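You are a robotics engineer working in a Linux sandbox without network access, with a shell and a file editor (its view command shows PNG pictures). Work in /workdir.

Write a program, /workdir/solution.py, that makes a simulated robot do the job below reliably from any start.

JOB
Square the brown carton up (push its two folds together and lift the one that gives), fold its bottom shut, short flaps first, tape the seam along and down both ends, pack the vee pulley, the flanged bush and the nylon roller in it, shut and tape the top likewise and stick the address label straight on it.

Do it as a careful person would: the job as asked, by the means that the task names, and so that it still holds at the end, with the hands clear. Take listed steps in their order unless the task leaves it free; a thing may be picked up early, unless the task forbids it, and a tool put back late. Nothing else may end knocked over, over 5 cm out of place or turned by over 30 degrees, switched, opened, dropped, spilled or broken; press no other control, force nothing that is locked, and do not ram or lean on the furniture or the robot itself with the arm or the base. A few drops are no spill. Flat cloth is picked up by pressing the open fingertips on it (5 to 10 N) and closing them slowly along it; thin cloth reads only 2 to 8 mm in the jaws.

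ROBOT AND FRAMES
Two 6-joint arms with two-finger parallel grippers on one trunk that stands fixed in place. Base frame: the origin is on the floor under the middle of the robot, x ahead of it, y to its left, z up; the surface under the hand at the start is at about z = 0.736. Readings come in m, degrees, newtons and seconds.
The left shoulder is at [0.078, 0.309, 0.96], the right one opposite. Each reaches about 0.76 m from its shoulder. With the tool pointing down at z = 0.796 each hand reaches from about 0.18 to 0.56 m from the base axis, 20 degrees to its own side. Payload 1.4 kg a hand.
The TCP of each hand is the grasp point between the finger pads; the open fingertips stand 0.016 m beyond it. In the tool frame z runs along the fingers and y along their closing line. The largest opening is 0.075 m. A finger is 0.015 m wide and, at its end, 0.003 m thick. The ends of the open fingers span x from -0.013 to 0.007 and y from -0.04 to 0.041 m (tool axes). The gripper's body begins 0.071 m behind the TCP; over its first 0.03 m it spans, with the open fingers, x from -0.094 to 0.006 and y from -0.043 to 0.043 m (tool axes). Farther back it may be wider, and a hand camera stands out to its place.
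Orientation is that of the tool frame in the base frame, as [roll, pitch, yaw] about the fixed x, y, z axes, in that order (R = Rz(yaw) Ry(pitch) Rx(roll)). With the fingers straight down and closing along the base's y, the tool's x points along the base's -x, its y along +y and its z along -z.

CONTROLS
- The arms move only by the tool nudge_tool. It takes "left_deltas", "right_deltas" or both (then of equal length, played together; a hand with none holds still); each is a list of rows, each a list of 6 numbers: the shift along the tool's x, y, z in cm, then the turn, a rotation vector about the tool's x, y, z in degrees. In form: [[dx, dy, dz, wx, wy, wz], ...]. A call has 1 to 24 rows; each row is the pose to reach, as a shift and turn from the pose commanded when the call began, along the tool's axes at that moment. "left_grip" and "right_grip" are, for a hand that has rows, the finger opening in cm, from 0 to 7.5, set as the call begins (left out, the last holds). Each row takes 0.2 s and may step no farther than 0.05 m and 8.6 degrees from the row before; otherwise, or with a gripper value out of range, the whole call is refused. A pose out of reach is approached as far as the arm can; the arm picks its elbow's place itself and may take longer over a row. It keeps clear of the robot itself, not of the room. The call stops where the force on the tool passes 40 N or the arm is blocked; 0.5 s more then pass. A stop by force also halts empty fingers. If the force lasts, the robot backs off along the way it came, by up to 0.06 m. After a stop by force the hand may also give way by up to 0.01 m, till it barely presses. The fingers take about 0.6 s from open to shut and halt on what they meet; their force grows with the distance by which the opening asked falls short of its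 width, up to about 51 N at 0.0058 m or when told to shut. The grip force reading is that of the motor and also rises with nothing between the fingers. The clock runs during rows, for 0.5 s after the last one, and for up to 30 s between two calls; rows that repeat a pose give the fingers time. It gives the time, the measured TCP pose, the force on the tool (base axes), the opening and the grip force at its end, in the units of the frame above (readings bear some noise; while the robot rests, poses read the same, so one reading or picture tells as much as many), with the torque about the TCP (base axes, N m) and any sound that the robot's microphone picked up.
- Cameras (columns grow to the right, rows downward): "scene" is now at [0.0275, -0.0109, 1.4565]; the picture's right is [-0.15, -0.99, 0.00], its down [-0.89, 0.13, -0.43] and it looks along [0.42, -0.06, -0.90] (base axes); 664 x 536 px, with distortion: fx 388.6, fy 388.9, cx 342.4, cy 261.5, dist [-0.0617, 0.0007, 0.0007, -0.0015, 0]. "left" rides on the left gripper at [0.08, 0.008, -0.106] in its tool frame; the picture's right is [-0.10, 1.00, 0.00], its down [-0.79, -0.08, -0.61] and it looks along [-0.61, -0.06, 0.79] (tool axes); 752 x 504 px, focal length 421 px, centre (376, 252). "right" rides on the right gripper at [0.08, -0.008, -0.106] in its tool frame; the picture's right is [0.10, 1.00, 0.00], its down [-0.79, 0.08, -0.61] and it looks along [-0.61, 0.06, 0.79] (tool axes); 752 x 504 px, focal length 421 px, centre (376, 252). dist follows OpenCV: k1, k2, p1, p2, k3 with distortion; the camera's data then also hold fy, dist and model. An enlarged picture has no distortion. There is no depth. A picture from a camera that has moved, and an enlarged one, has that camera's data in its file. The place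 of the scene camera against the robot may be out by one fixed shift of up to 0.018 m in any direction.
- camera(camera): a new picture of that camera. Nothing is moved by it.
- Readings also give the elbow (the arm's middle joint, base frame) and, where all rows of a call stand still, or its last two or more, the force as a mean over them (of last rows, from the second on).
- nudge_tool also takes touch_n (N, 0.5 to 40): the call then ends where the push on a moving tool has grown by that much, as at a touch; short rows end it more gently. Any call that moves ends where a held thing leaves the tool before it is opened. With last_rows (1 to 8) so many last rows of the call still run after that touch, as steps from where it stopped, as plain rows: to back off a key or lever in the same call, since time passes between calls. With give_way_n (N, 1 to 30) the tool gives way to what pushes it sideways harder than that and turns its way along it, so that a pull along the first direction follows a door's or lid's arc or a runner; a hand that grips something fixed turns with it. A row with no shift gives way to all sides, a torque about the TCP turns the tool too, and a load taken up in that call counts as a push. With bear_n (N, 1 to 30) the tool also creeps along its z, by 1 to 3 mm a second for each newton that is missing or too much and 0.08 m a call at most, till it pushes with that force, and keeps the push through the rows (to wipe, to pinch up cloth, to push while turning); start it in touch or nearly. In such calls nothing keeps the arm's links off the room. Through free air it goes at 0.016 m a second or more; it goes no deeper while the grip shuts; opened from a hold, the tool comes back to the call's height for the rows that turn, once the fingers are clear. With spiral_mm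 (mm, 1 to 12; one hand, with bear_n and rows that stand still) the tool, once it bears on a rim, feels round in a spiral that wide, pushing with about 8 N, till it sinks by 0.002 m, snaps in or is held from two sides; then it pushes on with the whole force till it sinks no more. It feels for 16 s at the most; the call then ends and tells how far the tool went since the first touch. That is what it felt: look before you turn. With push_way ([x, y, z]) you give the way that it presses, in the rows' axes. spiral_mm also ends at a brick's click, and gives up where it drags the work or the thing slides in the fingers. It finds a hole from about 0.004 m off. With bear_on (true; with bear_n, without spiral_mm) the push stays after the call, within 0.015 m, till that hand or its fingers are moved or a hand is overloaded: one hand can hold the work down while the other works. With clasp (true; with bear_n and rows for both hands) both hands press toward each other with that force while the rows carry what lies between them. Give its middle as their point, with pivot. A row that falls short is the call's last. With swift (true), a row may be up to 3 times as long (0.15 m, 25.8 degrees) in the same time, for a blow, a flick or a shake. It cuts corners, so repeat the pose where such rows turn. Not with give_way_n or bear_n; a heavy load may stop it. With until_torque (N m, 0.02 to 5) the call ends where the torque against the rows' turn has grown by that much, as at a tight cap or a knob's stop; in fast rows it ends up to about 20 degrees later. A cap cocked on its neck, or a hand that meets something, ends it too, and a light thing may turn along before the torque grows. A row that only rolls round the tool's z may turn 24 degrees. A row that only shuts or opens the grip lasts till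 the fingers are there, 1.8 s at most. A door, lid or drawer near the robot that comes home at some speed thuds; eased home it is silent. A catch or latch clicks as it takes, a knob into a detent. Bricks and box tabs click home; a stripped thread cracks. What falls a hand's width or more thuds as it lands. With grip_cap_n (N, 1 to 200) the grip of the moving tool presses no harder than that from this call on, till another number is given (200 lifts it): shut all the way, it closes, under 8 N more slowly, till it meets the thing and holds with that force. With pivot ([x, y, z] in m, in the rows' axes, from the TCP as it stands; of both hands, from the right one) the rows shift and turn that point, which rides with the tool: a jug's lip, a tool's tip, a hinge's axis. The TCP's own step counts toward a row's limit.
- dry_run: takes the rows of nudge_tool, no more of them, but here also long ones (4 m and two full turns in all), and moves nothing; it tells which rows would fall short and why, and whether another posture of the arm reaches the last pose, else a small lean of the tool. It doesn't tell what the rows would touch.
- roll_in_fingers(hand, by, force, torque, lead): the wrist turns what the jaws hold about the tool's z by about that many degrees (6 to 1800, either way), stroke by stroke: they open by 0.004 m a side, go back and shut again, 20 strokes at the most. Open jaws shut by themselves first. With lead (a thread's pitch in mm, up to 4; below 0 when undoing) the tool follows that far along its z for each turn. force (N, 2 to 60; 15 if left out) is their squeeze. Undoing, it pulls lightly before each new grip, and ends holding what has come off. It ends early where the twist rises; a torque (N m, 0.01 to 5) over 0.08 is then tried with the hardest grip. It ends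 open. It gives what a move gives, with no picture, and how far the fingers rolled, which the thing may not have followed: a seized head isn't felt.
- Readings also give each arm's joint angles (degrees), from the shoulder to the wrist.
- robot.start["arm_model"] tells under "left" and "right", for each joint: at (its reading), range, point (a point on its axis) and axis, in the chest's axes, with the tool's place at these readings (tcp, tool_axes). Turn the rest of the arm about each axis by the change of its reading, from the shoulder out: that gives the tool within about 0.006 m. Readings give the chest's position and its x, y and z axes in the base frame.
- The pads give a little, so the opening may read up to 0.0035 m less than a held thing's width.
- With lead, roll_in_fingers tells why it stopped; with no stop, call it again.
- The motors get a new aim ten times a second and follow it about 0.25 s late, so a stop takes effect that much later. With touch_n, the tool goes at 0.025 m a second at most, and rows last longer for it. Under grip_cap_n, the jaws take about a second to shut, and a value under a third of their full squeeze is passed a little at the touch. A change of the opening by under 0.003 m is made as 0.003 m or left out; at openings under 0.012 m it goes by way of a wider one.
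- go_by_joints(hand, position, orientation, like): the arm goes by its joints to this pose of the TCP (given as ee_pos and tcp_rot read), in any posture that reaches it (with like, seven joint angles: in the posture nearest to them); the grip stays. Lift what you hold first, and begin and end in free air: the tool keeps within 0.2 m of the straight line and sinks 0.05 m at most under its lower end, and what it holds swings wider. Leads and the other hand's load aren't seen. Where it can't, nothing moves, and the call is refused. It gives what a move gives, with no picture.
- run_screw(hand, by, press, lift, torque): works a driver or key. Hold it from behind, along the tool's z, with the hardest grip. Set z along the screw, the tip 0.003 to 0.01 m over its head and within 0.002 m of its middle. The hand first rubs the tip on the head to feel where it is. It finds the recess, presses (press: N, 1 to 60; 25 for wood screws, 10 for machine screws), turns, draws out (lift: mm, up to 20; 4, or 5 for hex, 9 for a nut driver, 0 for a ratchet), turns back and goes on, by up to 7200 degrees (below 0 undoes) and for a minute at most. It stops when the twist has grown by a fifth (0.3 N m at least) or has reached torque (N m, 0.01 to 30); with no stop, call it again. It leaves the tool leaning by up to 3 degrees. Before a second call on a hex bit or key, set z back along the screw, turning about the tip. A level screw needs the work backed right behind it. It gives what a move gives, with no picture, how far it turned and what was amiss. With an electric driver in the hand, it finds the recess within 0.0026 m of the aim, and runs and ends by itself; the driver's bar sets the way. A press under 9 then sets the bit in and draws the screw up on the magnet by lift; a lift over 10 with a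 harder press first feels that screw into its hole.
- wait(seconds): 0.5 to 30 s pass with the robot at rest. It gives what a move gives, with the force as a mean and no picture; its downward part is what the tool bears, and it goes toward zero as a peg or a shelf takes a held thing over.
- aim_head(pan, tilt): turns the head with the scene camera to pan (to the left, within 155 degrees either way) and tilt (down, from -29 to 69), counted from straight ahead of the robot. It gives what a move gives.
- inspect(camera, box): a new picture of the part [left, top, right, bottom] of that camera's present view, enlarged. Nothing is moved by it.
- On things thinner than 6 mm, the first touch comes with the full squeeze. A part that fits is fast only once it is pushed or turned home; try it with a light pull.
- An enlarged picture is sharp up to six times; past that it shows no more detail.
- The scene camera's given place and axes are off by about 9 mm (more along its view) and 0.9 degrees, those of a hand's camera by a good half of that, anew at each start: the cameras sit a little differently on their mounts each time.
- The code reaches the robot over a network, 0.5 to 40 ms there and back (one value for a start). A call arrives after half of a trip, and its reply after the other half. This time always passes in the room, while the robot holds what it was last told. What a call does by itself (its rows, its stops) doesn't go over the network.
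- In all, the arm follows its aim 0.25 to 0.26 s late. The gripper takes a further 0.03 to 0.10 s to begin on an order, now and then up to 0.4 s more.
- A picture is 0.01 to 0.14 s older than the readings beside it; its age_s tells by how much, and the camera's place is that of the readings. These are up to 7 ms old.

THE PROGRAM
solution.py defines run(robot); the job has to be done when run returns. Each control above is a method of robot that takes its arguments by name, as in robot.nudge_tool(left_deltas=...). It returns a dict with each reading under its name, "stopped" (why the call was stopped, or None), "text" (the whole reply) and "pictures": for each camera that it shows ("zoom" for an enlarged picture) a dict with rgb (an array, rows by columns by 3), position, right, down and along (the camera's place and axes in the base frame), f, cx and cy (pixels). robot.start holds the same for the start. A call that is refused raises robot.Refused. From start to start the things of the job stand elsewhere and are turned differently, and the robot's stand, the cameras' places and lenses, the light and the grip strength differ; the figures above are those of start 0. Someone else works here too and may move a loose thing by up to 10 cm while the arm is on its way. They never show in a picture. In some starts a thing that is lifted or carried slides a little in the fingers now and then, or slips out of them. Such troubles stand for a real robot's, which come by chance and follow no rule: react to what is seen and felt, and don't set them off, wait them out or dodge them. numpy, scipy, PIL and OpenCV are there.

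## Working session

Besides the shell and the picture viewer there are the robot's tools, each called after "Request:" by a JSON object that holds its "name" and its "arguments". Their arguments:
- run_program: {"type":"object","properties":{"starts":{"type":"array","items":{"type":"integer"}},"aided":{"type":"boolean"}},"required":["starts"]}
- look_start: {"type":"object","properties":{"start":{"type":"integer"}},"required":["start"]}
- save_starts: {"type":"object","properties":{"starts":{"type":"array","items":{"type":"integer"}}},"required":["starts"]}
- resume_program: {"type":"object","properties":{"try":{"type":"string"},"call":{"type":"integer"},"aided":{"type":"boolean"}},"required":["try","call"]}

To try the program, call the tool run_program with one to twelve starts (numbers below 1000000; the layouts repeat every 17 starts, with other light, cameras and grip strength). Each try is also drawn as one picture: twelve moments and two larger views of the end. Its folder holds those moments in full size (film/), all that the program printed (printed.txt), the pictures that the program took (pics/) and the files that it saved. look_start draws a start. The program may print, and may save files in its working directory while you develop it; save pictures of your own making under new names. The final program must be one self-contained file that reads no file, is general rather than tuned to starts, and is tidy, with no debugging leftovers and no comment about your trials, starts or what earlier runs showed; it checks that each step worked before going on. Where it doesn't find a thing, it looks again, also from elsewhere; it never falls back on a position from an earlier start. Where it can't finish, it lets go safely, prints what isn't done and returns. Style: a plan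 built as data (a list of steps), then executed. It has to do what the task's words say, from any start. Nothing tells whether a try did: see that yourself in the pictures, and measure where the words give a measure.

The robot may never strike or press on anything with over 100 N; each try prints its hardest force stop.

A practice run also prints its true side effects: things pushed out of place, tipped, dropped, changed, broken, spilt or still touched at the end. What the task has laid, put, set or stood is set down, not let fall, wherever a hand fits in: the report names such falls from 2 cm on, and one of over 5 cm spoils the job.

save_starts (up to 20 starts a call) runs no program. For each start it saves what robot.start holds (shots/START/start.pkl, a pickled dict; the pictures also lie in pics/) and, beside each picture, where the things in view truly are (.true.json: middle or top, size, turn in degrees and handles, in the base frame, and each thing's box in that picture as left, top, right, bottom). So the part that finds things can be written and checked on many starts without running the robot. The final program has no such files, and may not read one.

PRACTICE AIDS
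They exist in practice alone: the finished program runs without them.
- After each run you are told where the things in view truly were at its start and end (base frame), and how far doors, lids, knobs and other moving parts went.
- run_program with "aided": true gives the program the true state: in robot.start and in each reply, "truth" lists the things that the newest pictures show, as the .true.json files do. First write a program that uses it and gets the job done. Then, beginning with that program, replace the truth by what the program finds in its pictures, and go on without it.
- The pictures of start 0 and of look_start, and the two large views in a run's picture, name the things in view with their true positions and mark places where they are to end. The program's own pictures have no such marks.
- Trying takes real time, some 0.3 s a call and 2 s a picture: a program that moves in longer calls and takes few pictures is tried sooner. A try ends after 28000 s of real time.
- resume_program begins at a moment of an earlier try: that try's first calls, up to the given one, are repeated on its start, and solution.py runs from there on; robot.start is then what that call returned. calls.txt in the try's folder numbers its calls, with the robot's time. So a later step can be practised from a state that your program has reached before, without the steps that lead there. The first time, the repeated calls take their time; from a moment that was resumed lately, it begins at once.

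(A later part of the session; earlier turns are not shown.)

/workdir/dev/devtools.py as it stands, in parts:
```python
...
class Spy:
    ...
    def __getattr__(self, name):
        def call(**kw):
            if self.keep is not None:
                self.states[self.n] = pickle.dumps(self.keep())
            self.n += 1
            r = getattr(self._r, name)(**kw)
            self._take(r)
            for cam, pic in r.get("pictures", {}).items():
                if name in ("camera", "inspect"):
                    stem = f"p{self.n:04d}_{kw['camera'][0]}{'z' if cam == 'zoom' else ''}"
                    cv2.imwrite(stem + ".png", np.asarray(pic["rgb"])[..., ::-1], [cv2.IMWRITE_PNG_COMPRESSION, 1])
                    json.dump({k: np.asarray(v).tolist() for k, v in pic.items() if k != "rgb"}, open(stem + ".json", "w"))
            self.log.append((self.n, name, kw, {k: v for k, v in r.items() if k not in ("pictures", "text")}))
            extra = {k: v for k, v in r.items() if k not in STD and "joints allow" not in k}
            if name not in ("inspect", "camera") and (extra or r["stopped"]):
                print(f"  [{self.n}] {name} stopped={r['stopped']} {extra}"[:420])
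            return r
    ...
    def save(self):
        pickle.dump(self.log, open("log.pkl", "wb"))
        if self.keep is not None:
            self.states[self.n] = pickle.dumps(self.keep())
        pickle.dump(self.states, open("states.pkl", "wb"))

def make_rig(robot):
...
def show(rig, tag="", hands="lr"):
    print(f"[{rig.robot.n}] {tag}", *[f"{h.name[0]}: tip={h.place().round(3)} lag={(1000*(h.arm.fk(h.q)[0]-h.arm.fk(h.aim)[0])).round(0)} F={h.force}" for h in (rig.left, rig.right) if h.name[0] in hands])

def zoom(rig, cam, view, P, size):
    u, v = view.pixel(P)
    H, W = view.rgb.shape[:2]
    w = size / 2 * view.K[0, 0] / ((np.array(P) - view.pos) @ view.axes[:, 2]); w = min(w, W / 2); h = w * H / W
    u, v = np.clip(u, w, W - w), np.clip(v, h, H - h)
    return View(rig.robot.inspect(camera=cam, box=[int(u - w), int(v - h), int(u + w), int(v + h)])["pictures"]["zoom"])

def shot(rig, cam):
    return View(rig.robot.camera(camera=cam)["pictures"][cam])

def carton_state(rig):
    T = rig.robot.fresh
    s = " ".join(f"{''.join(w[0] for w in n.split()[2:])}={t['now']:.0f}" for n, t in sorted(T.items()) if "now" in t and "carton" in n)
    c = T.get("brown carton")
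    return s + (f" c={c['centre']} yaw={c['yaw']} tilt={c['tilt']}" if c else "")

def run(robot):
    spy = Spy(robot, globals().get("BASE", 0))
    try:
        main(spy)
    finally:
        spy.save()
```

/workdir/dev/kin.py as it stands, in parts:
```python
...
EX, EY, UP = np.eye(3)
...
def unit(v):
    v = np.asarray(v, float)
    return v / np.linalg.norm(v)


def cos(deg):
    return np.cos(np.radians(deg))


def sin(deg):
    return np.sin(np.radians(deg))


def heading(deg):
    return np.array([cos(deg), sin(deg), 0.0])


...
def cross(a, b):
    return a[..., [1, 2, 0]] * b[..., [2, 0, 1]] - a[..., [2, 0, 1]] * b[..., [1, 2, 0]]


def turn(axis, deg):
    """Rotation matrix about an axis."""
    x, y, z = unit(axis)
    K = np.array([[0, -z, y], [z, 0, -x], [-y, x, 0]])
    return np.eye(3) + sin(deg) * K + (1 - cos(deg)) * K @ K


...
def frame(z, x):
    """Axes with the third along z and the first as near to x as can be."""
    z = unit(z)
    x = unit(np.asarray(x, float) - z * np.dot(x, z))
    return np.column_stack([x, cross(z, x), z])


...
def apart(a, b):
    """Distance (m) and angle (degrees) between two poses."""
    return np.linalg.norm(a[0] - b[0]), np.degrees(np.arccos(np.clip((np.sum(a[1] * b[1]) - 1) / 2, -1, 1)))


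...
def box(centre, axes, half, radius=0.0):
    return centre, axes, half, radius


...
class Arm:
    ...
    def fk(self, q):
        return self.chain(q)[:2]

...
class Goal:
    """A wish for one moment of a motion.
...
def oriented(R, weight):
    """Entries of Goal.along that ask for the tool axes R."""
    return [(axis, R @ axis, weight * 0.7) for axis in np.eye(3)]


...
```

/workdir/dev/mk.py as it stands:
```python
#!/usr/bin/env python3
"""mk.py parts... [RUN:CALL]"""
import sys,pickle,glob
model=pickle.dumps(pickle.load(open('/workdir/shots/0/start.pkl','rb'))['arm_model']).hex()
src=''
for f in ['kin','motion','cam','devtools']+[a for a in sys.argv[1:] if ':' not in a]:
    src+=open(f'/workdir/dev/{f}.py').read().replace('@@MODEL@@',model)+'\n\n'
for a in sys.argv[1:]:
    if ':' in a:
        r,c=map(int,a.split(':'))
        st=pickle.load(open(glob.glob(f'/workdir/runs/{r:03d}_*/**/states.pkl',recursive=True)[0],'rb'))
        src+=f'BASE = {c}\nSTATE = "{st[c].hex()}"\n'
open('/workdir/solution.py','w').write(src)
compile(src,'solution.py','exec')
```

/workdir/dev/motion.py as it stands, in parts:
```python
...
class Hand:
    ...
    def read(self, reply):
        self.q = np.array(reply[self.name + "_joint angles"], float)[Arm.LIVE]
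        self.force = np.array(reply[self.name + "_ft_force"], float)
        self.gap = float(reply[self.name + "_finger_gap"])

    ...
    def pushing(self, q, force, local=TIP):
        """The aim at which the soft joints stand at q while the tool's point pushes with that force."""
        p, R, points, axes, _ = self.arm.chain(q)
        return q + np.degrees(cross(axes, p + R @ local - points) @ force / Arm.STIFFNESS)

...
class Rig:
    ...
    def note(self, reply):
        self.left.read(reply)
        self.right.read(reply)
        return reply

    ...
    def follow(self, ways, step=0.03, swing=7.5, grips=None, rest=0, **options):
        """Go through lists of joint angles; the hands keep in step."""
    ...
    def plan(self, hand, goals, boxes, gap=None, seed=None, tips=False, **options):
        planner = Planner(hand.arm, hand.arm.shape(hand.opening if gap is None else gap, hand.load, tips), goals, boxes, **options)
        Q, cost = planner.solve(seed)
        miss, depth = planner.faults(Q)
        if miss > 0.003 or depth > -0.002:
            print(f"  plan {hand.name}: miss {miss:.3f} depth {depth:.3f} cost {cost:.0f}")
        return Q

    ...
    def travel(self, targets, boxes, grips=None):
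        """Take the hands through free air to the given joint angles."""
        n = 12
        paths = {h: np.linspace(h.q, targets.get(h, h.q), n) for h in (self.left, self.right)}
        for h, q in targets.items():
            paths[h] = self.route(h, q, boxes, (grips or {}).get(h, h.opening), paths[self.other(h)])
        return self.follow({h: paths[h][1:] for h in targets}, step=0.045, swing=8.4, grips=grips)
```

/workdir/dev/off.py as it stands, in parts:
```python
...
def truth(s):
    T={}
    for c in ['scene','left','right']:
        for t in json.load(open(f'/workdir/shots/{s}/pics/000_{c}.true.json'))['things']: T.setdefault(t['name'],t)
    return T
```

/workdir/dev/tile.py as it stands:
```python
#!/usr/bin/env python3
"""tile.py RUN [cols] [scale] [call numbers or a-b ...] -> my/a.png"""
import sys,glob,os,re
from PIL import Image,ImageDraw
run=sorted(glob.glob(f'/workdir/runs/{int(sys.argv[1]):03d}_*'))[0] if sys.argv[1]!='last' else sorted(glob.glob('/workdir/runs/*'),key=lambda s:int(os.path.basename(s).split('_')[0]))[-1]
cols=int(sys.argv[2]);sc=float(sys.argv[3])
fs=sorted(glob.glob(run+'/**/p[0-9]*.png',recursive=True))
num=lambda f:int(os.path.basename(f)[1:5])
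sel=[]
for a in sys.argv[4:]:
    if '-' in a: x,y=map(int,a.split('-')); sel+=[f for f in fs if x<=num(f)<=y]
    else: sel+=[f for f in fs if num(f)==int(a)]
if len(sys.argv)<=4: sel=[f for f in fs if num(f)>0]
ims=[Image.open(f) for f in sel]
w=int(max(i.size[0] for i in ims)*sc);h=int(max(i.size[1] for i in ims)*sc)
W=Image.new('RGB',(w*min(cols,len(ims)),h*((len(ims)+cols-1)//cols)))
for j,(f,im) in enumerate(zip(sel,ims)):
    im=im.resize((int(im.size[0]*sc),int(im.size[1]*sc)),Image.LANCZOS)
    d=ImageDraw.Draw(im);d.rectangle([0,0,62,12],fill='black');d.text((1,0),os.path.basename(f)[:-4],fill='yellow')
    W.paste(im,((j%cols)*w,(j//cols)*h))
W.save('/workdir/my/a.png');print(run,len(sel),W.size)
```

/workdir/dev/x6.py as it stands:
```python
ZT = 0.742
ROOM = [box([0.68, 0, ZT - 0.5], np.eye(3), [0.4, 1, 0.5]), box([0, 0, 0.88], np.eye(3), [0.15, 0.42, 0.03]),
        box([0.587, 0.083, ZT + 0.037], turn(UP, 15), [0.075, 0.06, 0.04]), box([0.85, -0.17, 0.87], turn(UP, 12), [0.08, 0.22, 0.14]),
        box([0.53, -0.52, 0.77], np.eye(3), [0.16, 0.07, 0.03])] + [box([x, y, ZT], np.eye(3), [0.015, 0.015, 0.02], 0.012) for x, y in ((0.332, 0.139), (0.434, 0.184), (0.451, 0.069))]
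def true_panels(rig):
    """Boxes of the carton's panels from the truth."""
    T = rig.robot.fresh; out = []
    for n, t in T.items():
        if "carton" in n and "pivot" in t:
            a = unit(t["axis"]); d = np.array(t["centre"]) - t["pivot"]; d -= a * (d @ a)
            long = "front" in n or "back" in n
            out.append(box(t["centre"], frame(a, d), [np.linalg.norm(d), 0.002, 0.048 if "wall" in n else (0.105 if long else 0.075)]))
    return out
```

Request:
{"name": "resume_program", "arguments": {"try": "010_start6", "call": 4, "aided": true}}

```text
start 6: the program ran to its end; ended at 20 s after 15 calls; force stops 0; side effects: pk carton is still touched; pk carton back is still touched; picture: runs/013_start6/film.png
truly, at the start (base frame, m): brown carton middle [0.444, -0.187, 0.744], turned -96.0 degrees; vee pulley middle [0.332, 0.139, 0.756], turned -128.0 degrees; brown carton inside top [0.403, -0.182, 0.82], turned -96.0 degrees; flanged bush middle [0.434, 0.184, 0.757], turned 146.0 degrees; nylon roller middle [0.451, 0.069, 0.758], turned -34.0 degrees; address label middle [0.555, 0.074, 0.817], turned -75.0 degrees; top nut middle [0.378, 0.557, 0.749], turned 94.0 degrees; brown carton left bottom flap middle [0.366, -0.148, 0.75], turned to 0.0 degrees (shut 90.0, open 0.0); brown carton front bottom flap middle [0.359, -0.178, 0.744], turned to 0.0 degrees (shut 90.0, open 0.0); die spring middle [0.485, 0.524, 0.767], turned -86.0 degrees; brown carton left wall middle [0.448, -0.157, 0.75], turned to 2.0 degrees (shut 90.0, open 0.0); brown carton back bottom flap middle [0.343, -0.327, 0.753], turned to 0.0 degrees (shut 90.0, open 0.0); brown carton back wall middle [0.429, -0.336, 0.753], turned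 to 178.0 degrees (shut 90.0, open 0.0); strip guide middle [0.343, 0.71, 0.747], turned -80.0 degrees; backing plate middle [0.468, 0.643, 0.752], turned -89.0 degrees; brown carton left top flap middle [0.53, -0.165, 0.75], turned to 0.0 degrees (shut 90.0, open 0.0)
truly, at the end (base frame, m): brown carton middle [0.444, -0.184, 0.744], turned -94.0 degrees; vee pulley middle [0.332, 0.139, 0.756], turned -128.0 degrees; brown carton inside top [0.402, -0.181, 0.82], turned -94.0 degrees; flanged bush middle [0.434, 0.184, 0.757], turned 146.0 degrees; nylon roller middle [0.451, 0.069, 0.758], turned -34.0 degrees; address label middle [0.555, 0.074, 0.817], turned -75.0 degrees; brown carton left wall middle [0.447, -0.151, 0.765], turned to 13.7 degrees (shut 90.0, open 0.0); brown carton right wall middle [0.43, -0.362, 0.761], turned to 13.7 degrees (shut 90.0, open 0.0); brown carton back wall middle [0.433, -0.329, 0.783], turned to 166.3 degrees (shut 90.0, open 0.0); brown carton left bottom flap middle [0.365, -0.145, 0.765], turned to -0.0 degrees (shut 90.0, open 0.0); brown carton right bottom flap middle [0.348, -0.355, 0.761], turned to -0.0 degrees (shut 90.0, open 0.0); brown carton left top flap middle [0.529, -0.158, 0.765], turned to -0.0 degrees (shut 90.0, open 0.0); brown carton back bottom flap middle [0.347, -0.322, 0.783], turned to -0.0 degrees (shut 90.0, open 0.0); brown carton front bottom flap middle [0.358, -0.177, 0.744], turned to 0.0 degrees (shut 90.0, open 0.0); brown carton back top flap middle [0.519, -0.336, 0.783], turned to -0.0 degrees (shut 90.0, open 0.0); brown carton front top flap middle [0.531, -0.191, 0.744], turned to 0.0 degrees (shut 90.0, open 0.0)
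truly, parts that move: brown carton left bottom flap turns from 90 (shut) to 0 (open) degrees: 0 at the start, 0 to 0 on the way, -0 at the end; brown carton front bottom flap turns from 90 (shut) to 0 (open) degrees: 0 at the start, 0 to 0 on the way, 0 at the end; brown carton left wall turns from 90 (shut) to 0 (open) degrees: 2 at the start, 2 to 13.7 on the way, 13.7 at the end; brown carton back bottom flap turns from 90 (shut) to 0 (open) degrees: 0 at the start, 0 to 0 on the way, -0 at the end; brown carton back wall turns from 90 (shut) to 0 (open) degrees: 178 at the start, 166.3 to 178 on the way, 166.3 at the end; brown carton left top flap turns from 90 (shut) to 0 (open) degrees: 0 at the start, 0 to 0 on the way, -0 at the end; brown carton back top flap turns from 90 (shut) to 0 (open) degrees: 0 at the start, 0 to 0 on the way, -0 at the end; brown carton front top flap turns from 90 (shut) to 0 (open) degrees: 0 at the start, 0 to 0 on the way, 0 at the end
[6] touch l: tip=[ 0.452 -0.079  0.745] lag=[2. 9. 4.] F=[3.7 1.5 4.1] r: tip=[ 0.416 -0.45   0.745] lag=[ -2. -25.   6.] F=[ 2.4 -5.3  0. ]
      {'left wall': 2.0, 'back wall': 178.0} [0.443, -0.186, 0.744] 0 lean [np.float64(25.0), np.float64(-25.0)]
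[7] lift l: tip=[ 0.452 -0.079  0.745] lag=[2. 8. 4.] F=[3.4 2.1 3.9] r: tip=[ 0.415 -0.448  0.77 ] lag=[ -4. -22.  -2.] F=[-0.4 -5.5 -0.9]
      {'left wall': 2.0, 'back wall': 178.0} [0.443, -0.185, 0.751] 4 lean [np.float64(25.0), np.float64(-12.0)]
[12] 1 l: tip=[ 0.453 -0.078  0.744] lag=[ 1. -1.  7.] F=[-2.1  1.1  3.1] r: tip=[ 0.415 -0.449  0.772] lag=[ -3. -14.  -1.] F=[ 2.3 -3.4 -0.7]
      {'right wall': 2.0, 'left wall': 2.0, 'back wall': 178.0} [0.443, -0.185, 0.752] 4 lean [np.float64(25.2), np.float64(-12.1)]
[13] 6 l: tip=[ 0.452 -0.08   0.745] lag=[ 4. 25. -6.] F=[-4.5  9.2  0.4] r: tip=[ 0.415 -0.446  0.771] lag=[ -2. -36.   3.] F=[-2.  -6.5 -0.6]
      {'right wall': 2.0, 'left wall': 2.0, 'back wall': 178.0} [0.443, -0.185, 0.752] 4 lean [np.float64(25.4), np.float64(-11.5)]
[14] 9 l: tip=[ 0.452 -0.08   0.745] lag=[  7.  41. -15.] F=[-2.6 10.8  1.8] r: tip=[ 0.417 -0.445  0.772] lag=[  1. -50.   6.] F=[-3.4 -9.7  0.6]
      {'right wall': 2.0, 'left wall': 2.0, 'back wall': 178.0} [0.444, -0.185, 0.752] 5 lean [np.float64(25.6), np.float64(-10.9)]
[15] 12 l: tip=[ 0.451 -0.081  0.747] lag=[ 10.  56. -24.] F=[ 0.2 12.8  0. ] r: tip=[ 0.418 -0.444  0.772] lag=[  3. -64.   7.] F=[ -3.2 -11.2   1.5]
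      {'right wall': 2.0, 'left wall': 2.0, 'back wall': 178.0} [0.444, -0.184, 0.752] 5 lean [np.float64(25.6), np.float64(-10.5)]
[16] 15 l: tip=[ 0.45  -0.081  0.747] lag=[ 14.  71. -35.] F=[-5.4 20.3  1.2] r: tip=[ 0.421 -0.442  0.772] lag=[  7. -77.   8.] F=[  2.5 -16.4   0.2]
      {'right wall': 2.0, 'left wall': 2.0, 'back wall': 178.0} [0.444, -0.184, 0.752] 5 lean [np.float64(25.5), np.float64(-10.1)]
[17] 18 l: tip=[ 0.45  -0.082  0.747] lag=[ 19.  85. -46.] F=[ 4.5 17.   2.6] r: tip=[ 0.421 -0.441  0.771] lag=[  9. -91.   7.] F=[ -0.5 -18.7   0.4]
      {'right wall': 2.0, 'left wall': 2.0, 'back wall': 178.0} [0.444, -0.184, 0.752] 5 lean [np.float64(25.7), np.float64(-9.9)]
[18] 21 l: tip=[ 0.45  -0.083  0.747] lag=[ 25.  98. -57.] F=[ 6.8 19.   1.9] r: tip=[ 0.423 -0.437  0.773] lag=[  14. -102.    8.] F=[ -1.9 -19.7   2.5]
      {'left wall': 13.7, 'right wall': 13.7, 'back wall': 166.3} [0.444, -0.184, 0.744] 0 lean [np.float64(25.8), np.float64(-8.9)]
```

```bash
cd /workdir && dev/tile.py last 2 0.7 8-11
```

```text
/workdir/runs/013_start6 4 (1052, 704)
```

View /workdir/my/a.png

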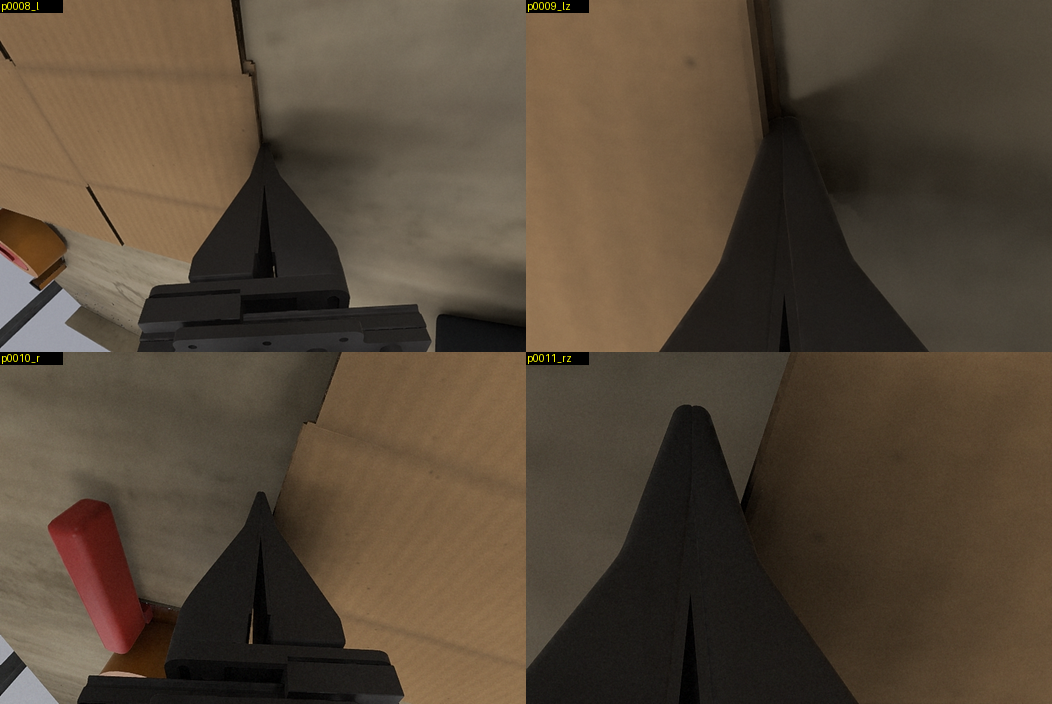

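```bash
cd /workdir
sed -i 's|box(\[0.53, -0.52, 0.77\], np.eye(3), \[0.16, 0.07, 0.03\])|box([0.56, -0.53, 0.77], np.eye(3), [0.06, 0.06, 0.03]), box([0.44, -0.55, 0.77], np.eye(3), [0.06, 0.02, 0.03])|' dev/x6.py
python3 - <<'EOF'
exec(open('/workdir/dev/off.py').read())
T=truth(6)
print([ (n,t) for n,t in T.items() if 'gun' in n or 'tape' in n])
EOF
cat > dev/e10.py <<'EOF'
def main(robot):
    rig = make_rig(robot); L, R = rig.left, rig.right
    T = robot.truth["brown carton"]
    c = np.array(T["centre"]); c[2] = ZT
    u = heading(T["yaw"]); w = cross(UP, u)
    rig.note(robot.aim_head(pan=-20, tilt=55))
    def lean(d, deg, wt=0.3): return oriented(frame(d * sin(deg) - UP * cos(deg), -w), wt)
    def st(tag): show(rig, tag); print("     ", carton_state(rig))
    A = c - 0.105 * u; C = c + 0.255 * u
    stages = [(20, 0.0), (40, 0.025), (65, 0.07), (90, 0.125), (110, 0.135)]
    def corner(a, s): return A + (s + 0.21) * u + 0.15 * (u * cos(a) + UP * sin(a))
    QL = rig.plan(L, [Goal(A - 0.02 * u + 0.04 * UP, lean(u, 30)), Goal(A - 0.02 * u + 0.002 * UP, lean(u, 30))]
                  + [Goal(A + (s - 0.003) * u + 0.002 * UP, lean(u, max(30, a - 55))) for a, s in stages]
                  + [Goal(A + 0.06 * u + 0.045 * UP, lean(u, 58)), Goal(A - 0.04 * u + 0.12 * UP, lean(u, 50))], ROOM, gap=0)
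    QR = rig.plan(R, [Goal(C + 0.02 * u + 0.04 * UP, lean(-u, 0)), Goal(C + 0.02 * u + 0.002 * UP, lean(-u, 0)), Goal(C + 0.006 * u + 0.002 * UP, lean(-u, 0)), Goal(C + 0.004 * u + 0.03 * UP, lean(-u, 0))]
                  + [Goal(corner(a, s) + 0.006 * u - 0.008 * UP, lean(-u, -max(0, a - 90) / 2)) for a, s in stages + [(130, 0.135), (150, 0.135)]], ROOM, gap=0)
    rig.travel({L: QL[0], R: QR[0]}, ROOM, grips={L: 0, R: 0})
    sv = shot(rig, "scene")
    rig.follow({L: [L.pushing(QL[1], -2 * UP), L.pushing(QL[2], 4 * u - 2 * UP)], R: [R.pushing(QR[1], -2 * UP), R.pushing(QR[2], -4 * u - UP), R.pushing(QR[3], -4 * u + UP)]}, step=0.012); st("lift")
    for F in (22, 26, 30):
        rig.follow({L: [L.pushing(QL[2], F * u + (0.08 * F - 3) * UP)], R: [R.pushing(QR[3], -F * u + (0.5 - 0.1 * F) * UP)]}, step=0.015, rest=2); st(F)
        if robot.fresh["brown carton left wall"]["now"] > 5: break
    for i, (a, s) in enumerate(stages):
        F = 7 if a < 30 else 3 if a < 50 else 1.5
        d = unit(corner(a, s) - A - s * u)
        rig.follow({L: [L.pushing(QL[2 + i], F * u - 1 * UP)], R: [R.pushing(QR[4 + i], -F * d)]}, step=0.015); st(a)
    zoom(rig, "scene", sv, c + 0.08 * u + 0.05 * UP, 0.55)
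    rig.follow({L: QL[-2:]}, step=0.02); st("left away")
    for i in (-2, -1):
        rig.follow({R: [R.pushing(QR[i], -1.5 * UP)]}, step=0.012); st("over")
    zoom(rig, "scene", sv, c + 0.08 * u + 0.05 * UP, 0.55)
    rig.follow({R: QR[-2:-6:-1]}, step=0.012); st("back")
    zoom(rig, "scene", sv, c + 0.08 * u + 0.05 * UP, 0.55)
    rig.note(robot.wait(seconds=5)); st("wait")
EOF
dev/mk.py x6 e10
```

```text
[]
```

Request:
{"name": "run_program", "arguments": {"starts": [6], "aided": true}}

```text
start 6: the program ran to its end; ended at 37 s after 19 calls; force stops 1, the hardest at 40 N; side effects: none; picture: runs/014_start6/film.png
truly, at the start (base frame, m): brown carton middle [0.444, -0.187, 0.744], turned -96.0 degrees; vee pulley middle [0.332, 0.139, 0.756], turned -128.0 degrees; brown carton inside top [0.403, -0.182, 0.82], turned -96.0 degrees; flanged bush middle [0.434, 0.184, 0.757], turned 146.0 degrees; nylon roller middle [0.451, 0.069, 0.758], turned -34.0 degrees; address label middle [0.555, 0.074, 0.817], turned -75.0 degrees; top nut middle [0.378, 0.557, 0.749], turned 94.0 degrees; brown carton left bottom flap middle [0.366, -0.148, 0.75], turned to 0.0 degrees (shut 90.0, open 0.0); brown carton front bottom flap middle [0.359, -0.178, 0.744], turned to 0.0 degrees (shut 90.0, open 0.0); die spring middle [0.485, 0.524, 0.767], turned -86.0 degrees; brown carton left wall middle [0.448, -0.157, 0.75], turned to 2.0 degrees (shut 90.0, open 0.0); brown carton back bottom flap middle [0.343, -0.327, 0.753], turned to 0.0 degrees (shut 90.0, open 0.0); brown carton back wall middle [0.429, -0.336, 0.753], turned to 178.0 degrees (shut 90.0, open 0.0); strip guide middle [0.343, 0.71, 0.747], turned -80.0 degrees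; backing plate middle [0.468, 0.643, 0.752], turned -89.0 degrees; brown carton left top flap middle [0.53, -0.165, 0.75], turned to 0.0 degrees (shut 90.0, open 0.0)
truly, at the end (base frame, m): brown carton middle [0.451, -0.247, 0.744], turned -96.0 degrees; vee pulley middle [0.332, 0.139, 0.756], turned -128.0 degrees; brown carton inside top [0.409, -0.243, 0.82], turned -96.0 degrees; flanged bush middle [0.434, 0.184, 0.757], turned 146.0 degrees; nylon roller middle [0.451, 0.069, 0.758], turned -34.0 degrees; address label middle [0.555, 0.074, 0.817], turned -75.0 degrees; brown carton back wall middle [0.438, -0.388, 0.797], turned to 160.7 degrees (shut 90.0, open 0.0); brown carton back bottom flap middle [0.352, -0.38, 0.797], turned to -0.0 degrees (shut 90.0, open 0.0); brown carton right bottom flap middle [0.352, -0.415, 0.768], turned to -0.0 degrees (shut 90.0, open 0.0); brown carton back top flap middle [0.524, -0.396, 0.797], turned to 0.0 degrees (shut 90.0, open 0.0); brown carton left wall middle [0.455, -0.212, 0.772], turned to 19.3 degrees (shut 90.0, open 0.0); label feeder middle [0.587, 0.083, 0.779], turned -75.0 degrees; brown carton left bottom flap middle [0.373, -0.204, 0.772], turned to -0.0 degrees (shut 90.0, open 0.0); brown carton left top flap middle [0.537, -0.22, 0.772], turned to -0.0 degrees (shut 90.0, open 0.0); brown carton front bottom flap middle [0.365, -0.239, 0.744], turned to 0.5 degrees (shut 90.0, open 0.0); brown carton front top flap middle [0.537, -0.255, 0.744], turned to 0.3 degrees (shut 90.0, open 0.0)
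truly, parts that move: brown carton left bottom flap turns from 90 (shut) to 0 (open) degrees: 0 at the start, 0 to 0 on the way, -0 at the end; brown carton front bottom flap turns from 90 (shut) to 0 (open) degrees: 0 at the start, 0 to 0.5 on the way, 0.5 at the end; brown carton left wall turns from 90 (shut) to 0 (open) degrees: 2 at the start, 2 to 19.9 on the way, 19.3 at the end; brown carton back bottom flap turns from 90 (shut) to 0 (open) degrees: 0 at the start, 0 to 0 on the way, -0 at the end; brown carton back wall turns from 90 (shut) to 0 (open) degrees: 178 at the start, 160.1 to 178 on the way, 160.7 at the end; brown carton left top flap turns from 90 (shut) to 0 (open) degrees: 0 at the start, 0 to 0 on the way, -0 at the end; brown carton back top flap turns from 90 (shut) to 0 (open) degrees: 0 at the start, 0 to 0 on the way, 0 at the end; brown carton front top flap turns from 90 (shut) to 0 (open) degrees: 0 at the start, 0 to 0.3 on the way, 0.3 at the end
F=[ 1.9 20.8 14. ] r: tip=[ 0.416 -0.453  0.882] lag=[ -3. -36.  -0.] F=[ 0.2 -8.3  1.1]
      bbf=-0 btf=-0 bw=174 fbf=0 ftf=0 lbf=-0 ltf=-0 lw=6 c=[0.458, -0.219, 0.781] yaw=-100.0 tilt=21
  [11] nudge_tool stopped=stopped in row 4 (left hand): the force on the tool passed its limit at 40 N (the readings are from after the stop); the commanded pose is now the measured one {'stops so far': '1, the hardest at 40 N', 'stopped in row 4 (left hand)': 'the force on the tool passed its limit at 40 N (the readings are from after the stop); the commanded pose is now the measured one'}
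[11] 110 l: tip=[ 0.479 -0.134  0.745] lag=[0. 0. 0.] F=[ 3.6 -0.8 -0.6] r: tip=[ 0.419 -0.443  0.891] lag=[0. 0. 0.] F=[-2.2  0.3 -0.4]
      bbf=-0 btf=0 bw=160 fbf=0 ftf=0 lbf=-0 ltf=-0 lw=20 c=[0.461, -0.244, 0.744] yaw=-101.0 tilt=0
  [13] nudge_tool stopped=None {'stops so far': '1, the hardest at 40 N'}
[13] left away l: tip=[ 0.459 -0.046  0.855] lag=[ 0. -3. -8.] F=[ 1.2 -1.2  0.5] r: tip=[ 0.42  -0.441  0.89 ] lag=[ 0.  2. -1.] F=[-1.9  0.6 -0.2]
      bbf=-0 btf=0 bw=161 fbf=0 lbf=-0 ltf=-0 lw=19 rbf=-0 c=[0.451, -0.247, 0.744] yaw=-96.0 tilt=0
  [14] nudge_tool stopped=None {'stops so far': '1, the hardest at 40 N'}
[14] over l: tip=[ 0.459 -0.046  0.855] lag=[ 0. -3. -8.] F=[ 3.  -1.3  0. ] r: tip=[ 0.432 -0.331  0.853] lag=[4. 3. 8.] F=[1.8 0.3 0.4]
      bbf=-0 btf=0 bw=161 fbf=0 ftf=0 lbf=-0 ltf=-0 lw=19 rbf=-0 c=[0.451, -0.247, 0.744] yaw=-96.0 tilt=0
  [15] nudge_tool stopped=None {'stops so far': '1, the hardest at 40 N'}
[15] over l: tip=[ 0.459 -0.046  0.855] lag=[ 0. -3. -8.] F=[ 2.9 -2.  -0.2] r: tip=[ 0.433 -0.293  0.81 ] lag=[0. 7. 6.] F=[-2.  -0.6  1.2]
      bbf=-0 btf=0 bw=161 fbf=0 ftf=0 lbf=-0 ltf=-0 lw=19 rbf=-0 c=[0.451, -0.247, 0.744] yaw=-96.0 tilt=0
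  [17] nudge_tool stopped=None {'stops so far': '1, the hardest at 40 N'}
[17] back l: tip=[ 0.459 -0.046  0.855] lag=[ 0. -3. -8.] F=[ 2.5 -1.  -0.4] r: tip=[ 0.421 -0.425  0.876] lag=[3. 4. 6.] F=[3.  0.4 1.8]
      bbf=-0 btf=0 bw=161 fbf=0 ftf=0 lbf=-0 ltf=-0 lw=19 rbf=-0 c=[0.451, -0.247, 0.744] yaw=-96.0 tilt=0
  [19] wait stopped=None {'left_mean force': [2.0, -1.11, -0.72], 'right_mean force': [0.64, 0.12, 0.98], 'stops so far': '1, the hardest at 40 N'}
[19] wait l: tip=[ 0.459 -0.046  0.855] lag=[ 0. -3. -8.] F=[ 2.4 -1.3 -0.7] r: tip=[ 0.421 -0.425  0.876] lag=[3. 4. 6.] F=[0.9 0.1 0.9]
      bbf=-0 btf=0 bw=161 fbf=0 ftf=0 lbf=-0 ltf=-0 lw=19 rbf=-0 c=[0.451, -0.247, 0.744] yaw=-96.0 tilt=0
```

```bash
cd /workdir && head -20 runs/014_start6/printed.txt; python3 - <<'EOF'
import re
s=open('/workdir/dev/devtools.py').read()
s=s.replace('and "joints allow" not in k}','and "joints allow" not in k and "stops so" not in k and "mean force" not in k and "stopped in" not in k}')
s=s.replace('''stopped={r['stopped']} {extra}"[:420]''','''stopped={str(r['stopped'])[:90]} {extra}"[:300]''')
s=s.replace('''    finally:
        spy.save()''','''    finally:
        spy.save()''')
open('/workdir/dev/devtools.py','w').write(s)
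EOF
```

```text
[4] lift l: tip=[ 0.457 -0.078  0.746] lag=[ 7. 17.  2.] F=[1.6 3.1 3.2] r: tip=[ 0.415 -0.442  0.765] lag=[ -2. -18.  -8.] F=[-2.6 -4.7 -1.5]
      bbf=0 btf=0 bw=178 fbf=0 ftf=0 lbf=0 ltf=0 lw=2 c=[0.444, -0.183, 0.749] yaw=-96.0 tilt=3
  [5] nudge_tool stopped=None {'left_mean force': [6.13, 20.28, 2.87], 'right_mean force': [-1.38, -22.54, 1.11]}
[5] 22 l: tip=[ 0.455 -0.085  0.749] lag=[ 34.  96. -53.] F=[ 5.4 20.1  2.4] r: tip=[ 0.415 -0.436  0.769] lag=[  12. -105.  -10.] F=[ -1.  -21.4   1.4]
      bbf=0 btf=0 bw=178 fbf=0 ftf=0 lbf=0 ltf=0 lw=2 c=[0.444, -0.184, 0.751] yaw=-96.0 tilt=4
  [6] nudge_tool stopped=None {'left_mean force': [1.98, 24.9, -0.24], 'right_mean force': [-0.84, -24.49, 1.65]}
[6] 26 l: tip=[ 0.454 -0.086  0.749] lag=[ 43. 111. -68.] F=[ 1.1 24.9 -0.4] r: tip=[ 0.415 -0.433  0.768] lag=[  15. -122.  -15.] F=[ -1.4 -24.2   2. ]
      bbf=-0 btf=-0 bw=169 fbf=0 ftf=0 lbf=-0 ltf=-0 lw=11 c=[0.444, -0.184, 0.744] yaw=-96.0 tilt=0
[7] 20 l: tip=[ 0.456 -0.08   0.746] lag=[  9.  33. -10.] F=[1.4 6.5 1.7] r: tip=[ 0.416 -0.439  0.776] lag=[  0. -38.  -6.] F=[ 1.7 -7.6 -1.3]
      bbf=-0 btf=-0 bw=168 fbf=0 ftf=0 lbf=-0 ltf=-0 lw=12 c=[0.444, -0.184, 0.745] yaw=-96.0 tilt=1
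[8] 40 l: tip=[ 0.458 -0.09   0.746] lag=[ 9. 27. -0.] F=[0.2 5.9 0.9] r: tip=[ 0.414 -0.445  0.821] lag=[ -3. -23.  -7.] F=[-0.9 -4.3 -0.5]
      bbf=-0 btf=-0 bw=173 fbf=0 ftf=0 lbf=-0 ltf=-0 lw=7 c=[0.446, -0.194, 0.762] yaw=-97.0 tilt=10
[9] 65 l: tip=[ 0.459 -0.101  0.747] lag=[15. 51.  6.] F=[ 2.7 11.4  7.7] r: tip=[ 0.416 -0.444  0.863] lag=[ -2. -21.  -5.] F=[ 1.9 -5.7  0.7]
      bbf=-0 btf=-0 bw=174 fbf=0 ftf=0 lbf=-0 ltf=-0 lw=6 c=[0.451, -0.203, 0.775] yaw=-98.0 tilt=17
[10] 90 l: tip=[ 0.468 -0.121  0.746] lag=[30. 84.  6.] F=[ 1.9 20.8 14. ] r: tip=[ 0.416 -0.453  0.882] lag=[ -3. -36.  -0.] F=[ 0.2 -8.3  1.1]
      bbf=-0 btf=-0 bw=174 fbf=0 ftf=0 lbf=-0 ltf=-0 lw=6 c=[0.458, -0.219, 0.781] yaw=-100.0 tilt=21
  [11] nudge_tool stopped=stopped in row 4 (left hand): the force on the tool passed its limit at 40 N (the readings are from after the stop); the commanded pose is now the measured one {'stops so far': '1, the hardest at 40 N', 'stopped in row 4 (left hand)': 'the force on the tool passed its limit at 40 N (the readings are from after the stop); the commanded pose is now the measured one'}
[11] 110 l: tip=[ 0.479 -0.134  0.745] lag=[0. 0. 0.] F=[ 3.6 -0.8 -0.6] r: tip=[ 0.419 -0.443  0.891] lag=[0. 0. 0.] F=[-2.2  0.3 -0.4]
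      bbf=-0 btf=0 bw=160 fbf=0 ftf=0 lbf=-0 ltf=-0 lw=20 c=[0.461, -0.244, 0.744] yaw=-101.0 tilt=0
  [13] nudge_tool stopped=None {'stops so far': '1, the hardest at 40 N'}
```

```bash
cd /workdir && cat > dev/e11.py <<'EOF'
def main(robot):
    rig = make_rig(robot); L, R = rig.left, rig.right
    sv = shot(rig, "scene")
    T = robot.fresh["brown carton"]
    c = np.array(T["centre"]); c[2] = ZT
    u = heading(T["yaw"]); w = cross(UP, u)
    def lean(d, deg, wt=0.3): return oriented(frame(d * sin(deg) - UP * cos(deg), -w), wt)
    def st(tag): show(rig, tag, "r"); print("     ", carton_state(rig))
    A = c - 0.105 * u
    now = [11, 0, 26]
    def go(a1, s1, F1, tag=""):
        n = int(max(abs(a1 - now[0]) / 12, abs(s1 - now[1]) / 0.04)) + 1
        S = np.linspace(now, [a1, s1, F1], n + 1)[1:]; now[:] = S[-1]
        QL = rig.plan(L, [Goal(A + (s - 0.003 - 0.03 * (a > 118)) * u + (0.008 if s > 0 else 0.002) * UP, lean(u, 55 if s > 0.05 else 35)) for a, s, F in S], ROOM, gap=0, seed=L.q)
        QR = rig.plan(R, [Goal(A + (s + 0.216) * u + 0.15 * (u * cos(a) + UP * sin(a)) - 0.006 * UP, lean(-u, -max(0, a - 90) / 2)) for a, s, F in S], ROOM, gap=0, seed=R.q)
        ways = {R: [R.pushing(q, -F * (u * cos(a) + UP * sin(a))) for q, (a, s, F) in zip(QR, S)]}
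        if tag != "free": ways[L] = [L.pushing(q, max(0, F * cos(a)) * u) for q, (a, s, F) in zip(QL, S)]
        rig.follow(ways, step=0.012); st(f"{a1} {tag}")
    go(25, 0, 14); go(45, 0, 7); go(65, 0, 3); go(90, 0, 1); go(90, 0.13, 1); go(110, 0.13, 2)
    rig.follow({L: rig.plan(L, [Goal(A + 0.06 * u + 0.045 * UP, lean(u, 58)), Goal(A - 0.04 * u + 0.12 * UP, lean(u, 50))], ROOM, seed=L.q)}); st("left away")
    go(130, 0.13, 1, "free"); go(150, 0.13, 0, "free")
    zoom(rig, "scene", sv, c + 0.08 * u + 0.05 * UP, 0.55)
    go(120, 0.13, 0, "free"); go(90, 0.13, 0, "free"); go(70, 0.15, 0, "free"); go(50, 0.15, 0, "free")
    zoom(rig, "scene", sv, c + 0.08 * u + 0.05 * UP, 0.55)
    rig.note(robot.wait(seconds=5)); st("wait")
EOF
dev/mk.py x6 e11 14:6
```

```text
(no output)
```

Request:
{"name": "resume_program", "arguments": {"try": "014_start6", "call": 6, "aided": true}}

```text
start 6: the program ran to its end; ended at 45 s after 17 calls; force stops 0; side effects: none; picture: runs/015_start6/film.png
truly, at the start (base frame, m): brown carton middle [0.444, -0.187, 0.744], turned -96.0 degrees; vee pulley middle [0.332, 0.139, 0.756], turned -128.0 degrees; brown carton inside top [0.403, -0.182, 0.82], turned -96.0 degrees; flanged bush middle [0.434, 0.184, 0.757], turned 146.0 degrees; nylon roller middle [0.451, 0.069, 0.758], turned -34.0 degrees; address label middle [0.555, 0.074, 0.817], turned -75.0 degrees; top nut middle [0.378, 0.557, 0.749], turned 94.0 degrees; brown carton left bottom flap middle [0.366, -0.148, 0.75], turned to 0.0 degrees (shut 90.0, open 0.0); brown carton front bottom flap middle [0.359, -0.178, 0.744], turned to 0.0 degrees (shut 90.0, open 0.0); die spring middle [0.485, 0.524, 0.767], turned -86.0 degrees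; brown carton left wall middle [0.448, -0.157, 0.75], turned to 2.0 degrees (shut 90.0, open 0.0); brown carton back bottom flap middle [0.343, -0.327, 0.753], turned to 0.0 degrees (shut 90.0, open 0.0); brown carton back wall middle [0.429, -0.336, 0.753], turned to 178.0 degrees (shut 90.0, open 0.0); strip guide middle [0.343, 0.71, 0.747], turned -80.0 degrees; backing plate middle [0.468, 0.643, 0.752], turned -89.0 degrees; brown carton left top flap middle [0.53, -0.165, 0.75], turned to 0.0 degrees (shut 90.0, open 0.0)
truly, at the end (base frame, m): brown carton middle [0.447, -0.084, 0.744], turned -94.0 degrees; vee pulley middle [0.332, 0.139, 0.756], turned -128.0 degrees; brown carton inside top [0.405, -0.081, 0.82], turned -94.0 degrees; flanged bush middle [0.434, 0.184, 0.757], turned 146.0 degrees; nylon roller middle [0.451, 0.069, 0.758], turned -34.0 degrees; address label middle [0.555, 0.074, 0.817], turned -75.0 degrees; brown carton left wall middle [0.45, -0.039, 0.79], turned to 35.3 degrees (shut 90.0, open 0.0); brown carton left top flap middle [0.532, -0.046, 0.79], turned to 1.8 degrees (shut 90.0, open 0.0); brown carton left bottom flap middle [0.368, -0.033, 0.79], turned to -0.0 degrees (shut 90.0, open 0.0); brown carton front top flap middle [0.533, -0.091, 0.744], turned to -0.0 degrees (shut 90.0, open 0.0); brown carton front bottom flap middle [0.361, -0.078, 0.744], turned to 0.0 degrees (shut 90.0, open 0.0); brown carton back wall middle [0.437, -0.206, 0.834], turned to 144.7 degrees (shut 90.0, open 0.0); brown carton back top flap middle [0.524, -0.213, 0.834], turned to -0.0 degrees (shut 90.0, open 0.0); brown carton back bottom flap middle [0.351, -0.2, 0.834], turned to -0.0 degrees (shut 90.0, open 0.0); label feeder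 middle [0.587, 0.083, 0.779], turned -75.0 degrees; red tape gun middle [0.6, -0.523, 0.771], turned 4.0 degrees
truly, parts that move: brown carton left bottom flap turns from 90 (shut) to 0 (open) degrees: 0 at the start, 0 to 0 on the way, -0 at the end; brown carton front bottom flap turns from 90 (shut) to 0 (open) degrees: 0 at the start, 0 to 0 on the way, 0 at the end; brown carton left wall turns from 90 (shut) to 0 (open) degrees: 2 at the start, 2 to 104.8 on the way, 35.3 at the end; brown carton back bottom flap turns from 90 (shut) to 0 (open) degrees: 0 at the start, 0 to 0 on the way, -0 at the end; brown carton back wall turns from 90 (shut) to 0 (open) degrees: 178 at the start, 75.2 to 178 on the way, 144.7 at the end; brown carton left top flap turns from 90 (shut) to 0 (open) degrees: 0 at the start, 0 to 1.9 on the way, 1.8 at the end; brown carton back top flap turns from 90 (shut) to 0 (open) degrees: 0 at the start, 0 to 0 on the way, -0 at the end; brown carton front top flap turns from 90 (shut) to 0 (open) degrees: 0 at the start, 0 to 0 on the way, -0 at the end
=-0 bw=164 fbf=0 ftf=0 lbf=-0 ltf=-0 lw=16 rbf=-0 c=[0.444, -0.184, 0.744] yaw=-96.0 tilt=0
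[9] 45  r: tip=[ 0.417 -0.411  0.828] lag=[ -3. -36.  -3.] F=[ 1.1 -8.5  1.6]
      bbf=-0 btf=-0 bw=144 fbf=0 ftf=0 lbf=-0 ltf=-0 lw=36 rbf=-0 c=[0.444, -0.181, 0.744] yaw=-96.0 tilt=0
[10] 65  r: tip=[ 0.422 -0.374  0.864] lag=[ -4. -23.  -2.] F=[-2.5 -3.9  1.6]
      bbf=-0 btf=-0 bw=125 fbf=0 ftf=0 lbf=-0 ltf=-0 lw=55 rbf=-0 c=[0.444, -0.18, 0.744] yaw=-96.0 tilt=0
[11] 90  r: tip=[ 0.428 -0.311  0.887] lag=[ -4. -15.   3.] F=[ 0.3 -2.1  3.7]
      bbf=-0 btf=-0 bw=98 fbf=0 ftf=0 lbf=-0 ltf=-0 lw=82 rbf=-0 c=[0.444, -0.179, 0.745] yaw=-96.0 tilt=1
[12] 90  r: tip=[ 0.413 -0.431  0.888] lag=[-6. -7.  4.] F=[-2.2 -0.5  0.7]
      bbf=-0 btf=-0 bw=96 fbf=0 ftf=0 lbf=-0 ltf=-0 lw=84 rbf=-0 c=[0.43, -0.301, 0.745] yaw=-96.0 tilt=1
[13] 110  r: tip=[ 0.422 -0.381  0.876] lag=[-2. -6.  3.] F=[ 1.6 -2.2  1. ]
      bbf=-0 btf=-0 bw=75 fbf=0 ftf=0 lbf=-0 ltf=-0 lw=105 rbf=-0 c=[0.432, -0.301, 0.745] yaw=-95.0 tilt=1
[14] left away r: tip=[ 0.422 -0.381  0.876] lag=[-2. -6.  3.] F=[ 2.  -1.8  1. ]
      bbf=-0 btf=-0 bw=118 fbf=0 ftf=0 lbf=-0 ltf=-0 lw=62 rbf=-0 c=[0.437, -0.2, 0.744] yaw=-94.0 tilt=0
[15] 130 free r: tip=[ 0.423 -0.334  0.854] lag=[-5. -4.  4.] F=[-2.8 -0.9  0.7]
      bbf=-0 btf=-0 bw=133 fbf=0 ftf=0 lbf=-0 ltf=-0 lw=47 rbf=-0 c=[0.444, -0.125, 0.744] yaw=-95.0 tilt=0
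[16] 150 free r: tip=[ 0.426 -0.314  0.825] lag=[ -6. -19.  14.] F=[-4.3 -5.2  3. ]
      bbf=-0 btf=-0 bw=146 fbf=0 ftf=-0 lbf=-0 ltf=2 lw=34 rbf=-0 c=[0.447, -0.084, 0.744] yaw=-94.0 tilt=0
[18] 120 free r: tip=[ 0.427 -0.35   0.862] lag=[ 1. -0. -4.] F=[1.7 0.8 0.3]
      bbf=-0 btf=-0 bw=145 fbf=0 ftf=-0 lbf=-0 ltf=2 lw=35 rbf=-0 c=[0.447, -0.084, 0.744] yaw=-94.0 tilt=0
[19] 90 free r: tip=[ 0.418 -0.423  0.886] lag=[-1.  1. -0.] F=[-1.4  0.4 -0.5]
      bbf=-0 btf=-0 bw=145 fbf=0 ftf=-0 lbf=-0 ltf=2 lw=35 rbf=-0 c=[0.447, -0.084, 0.744] yaw=-94.0 tilt=0
[20] 70 free r: tip=[ 0.413 -0.496  0.882] lag=[ 1. -1.  5.] F=[-2.5  2.  -1.2]
      bbf=-0 btf=-0 bw=145 fbf=0 ftf=-0 lbf=-0 ltf=2 lw=35 c=[0.447, -0.084, 0.744] yaw=-94.0 tilt=0
[21] 50 free r: tip=[ 0.402 -0.537  0.855] lag=[-4.  3.  5.] F=[-2.1  2.7 -0.2]
      bbf=-0 btf=-0 bw=145 fbf=0 ftf=-0 lbf=-0 ltf=2 lw=35 c=[0.447, -0.084, 0.744] yaw=-94.0 tilt=0
[23] wait r: tip=[ 0.402 -0.537  0.855] lag=[-4.  3.  5.] F=[-2.5  2.9  0.4]
      bbf=-0 btf=-0 bw=145 fbf=0 ftf=-0 lbf=-0 ltf=2 lw=35 c=[0.447, -0.084, 0.744] yaw=-94.0 tilt=0
```

```bash
cd /workdir
cat > dev/e12.py <<'EOF'
def quarter(rig, sv, c0, c1, u, skew, panels, F=8, delta=0.0, d0=20, beta=50):
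    L, R = rig.left, rig.right
    w = cross(UP, u)
    stages = [(c0, 0), (c0 + 0.04 * UP, 8)] + [(c0 + (c1 - c0) * a / 90 * [1, 1, 0] + (ZT + 0.165 - c0[2]) * UP, a) for a in (30, 55, 80)] + [(c1 + 0.02 * UP, 90), (c1, 90)]
    Q, N = {}, {}
    for h in (L, R):
        s = h.side; goals = []; N[h] = []
        for k, ((c, a), out) in enumerate([(stages[0], 0.03), (stages[0], 0)] + [(st, 0) for st in stages] + [(stages[-1], 0.03), ((c1 + 0.02 * UP, 90), 0.07)]):
            Rr = turn(u, -a); d = Rr @ (w * cos(d0) - UP * sin(d0)); z = d * cos(beta) + s * u * sin(beta)
            th = skew if k < 2 else 90
            e = Rr @ (u * cos(th) + UP * sin(th))
            moved = panels if k < 2 else [box(c, Rr @ frame(w, u), [0.105, 0.075, 0.123])]
            goals.append(Goal(c - s * u * (0.109 + out) - s * delta / 2 * e, oriented(frame(z, cross(d, u)), 0.3), avoid=moved))
            N[h].append(s * unit(0.21 * u + delta * e))
        Q[h] = rig.plan(h, goals, ROOM, gap=0)
        print(h.name, [round(apart(h.arm.fk(q), (0, np.column_stack([x[1] for x in g.along])))[1]) for q, g in zip(Q[h], goals)])
    rig.travel({h: Q[h][0] for h in Q}, ROOM + panels)
    def go(a, b, **kw):
        rig.follow({h: [h.pushing(q, (F if k > 1 else 0) * n) for k, q, n in list(zip(range(99), Q[h], N[h]))[a:b]] for h in Q}, **kw); show(rig); print(carton_state(rig))
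        zoom(rig, "scene", sv, c1, 0.6)
    go(1, 3, step=0.01); go(3, 6, step=0.02, swing=5); go(6, 9, step=0.015, swing=5)
    rig.follow({h: Q[h][8:] for h in Q}, step=0.012); print(carton_state(rig))
    zoom(rig, "scene", sv, c1, 0.6)
EOF
cat > dev/e12m.py <<'EOF'
def main(robot):
    rig = make_rig(robot); L, R = rig.left, rig.right
    sv = shot(rig, "scene")
    T = robot.fresh["brown carton"]
    c = np.array(T["centre"]); c[2] = ZT
    u = heading(T["yaw"]); w = cross(UP, u)
    QR = rig.plan(R, [Goal(c + 0.111 * u + r * (u * cos(a) + UP * sin(a)) - 0.006 * UP, oriented(frame(-UP, -w), 0.3)) for a, r in ((75, 0.152), (60, 0.16), (50, 0.19))], ROOM, gap=0, seed=R.q)
    rig.follow({R: QR}, step=0.008); print(carton_state(rig))
    T = robot.fresh
    c0 = np.array(T["brown carton left wall"]["centre"]) + 0.106 * u
    quarter(rig, sv, c0, np.array([0.44, -0.19, ZT + 0.123]), u, T["brown carton left wall"]["now"], true_panels(rig), delta=0.04)
EOF
dev/mk.py x6 e12 e12m 15:11
```

```text
(no output)
```

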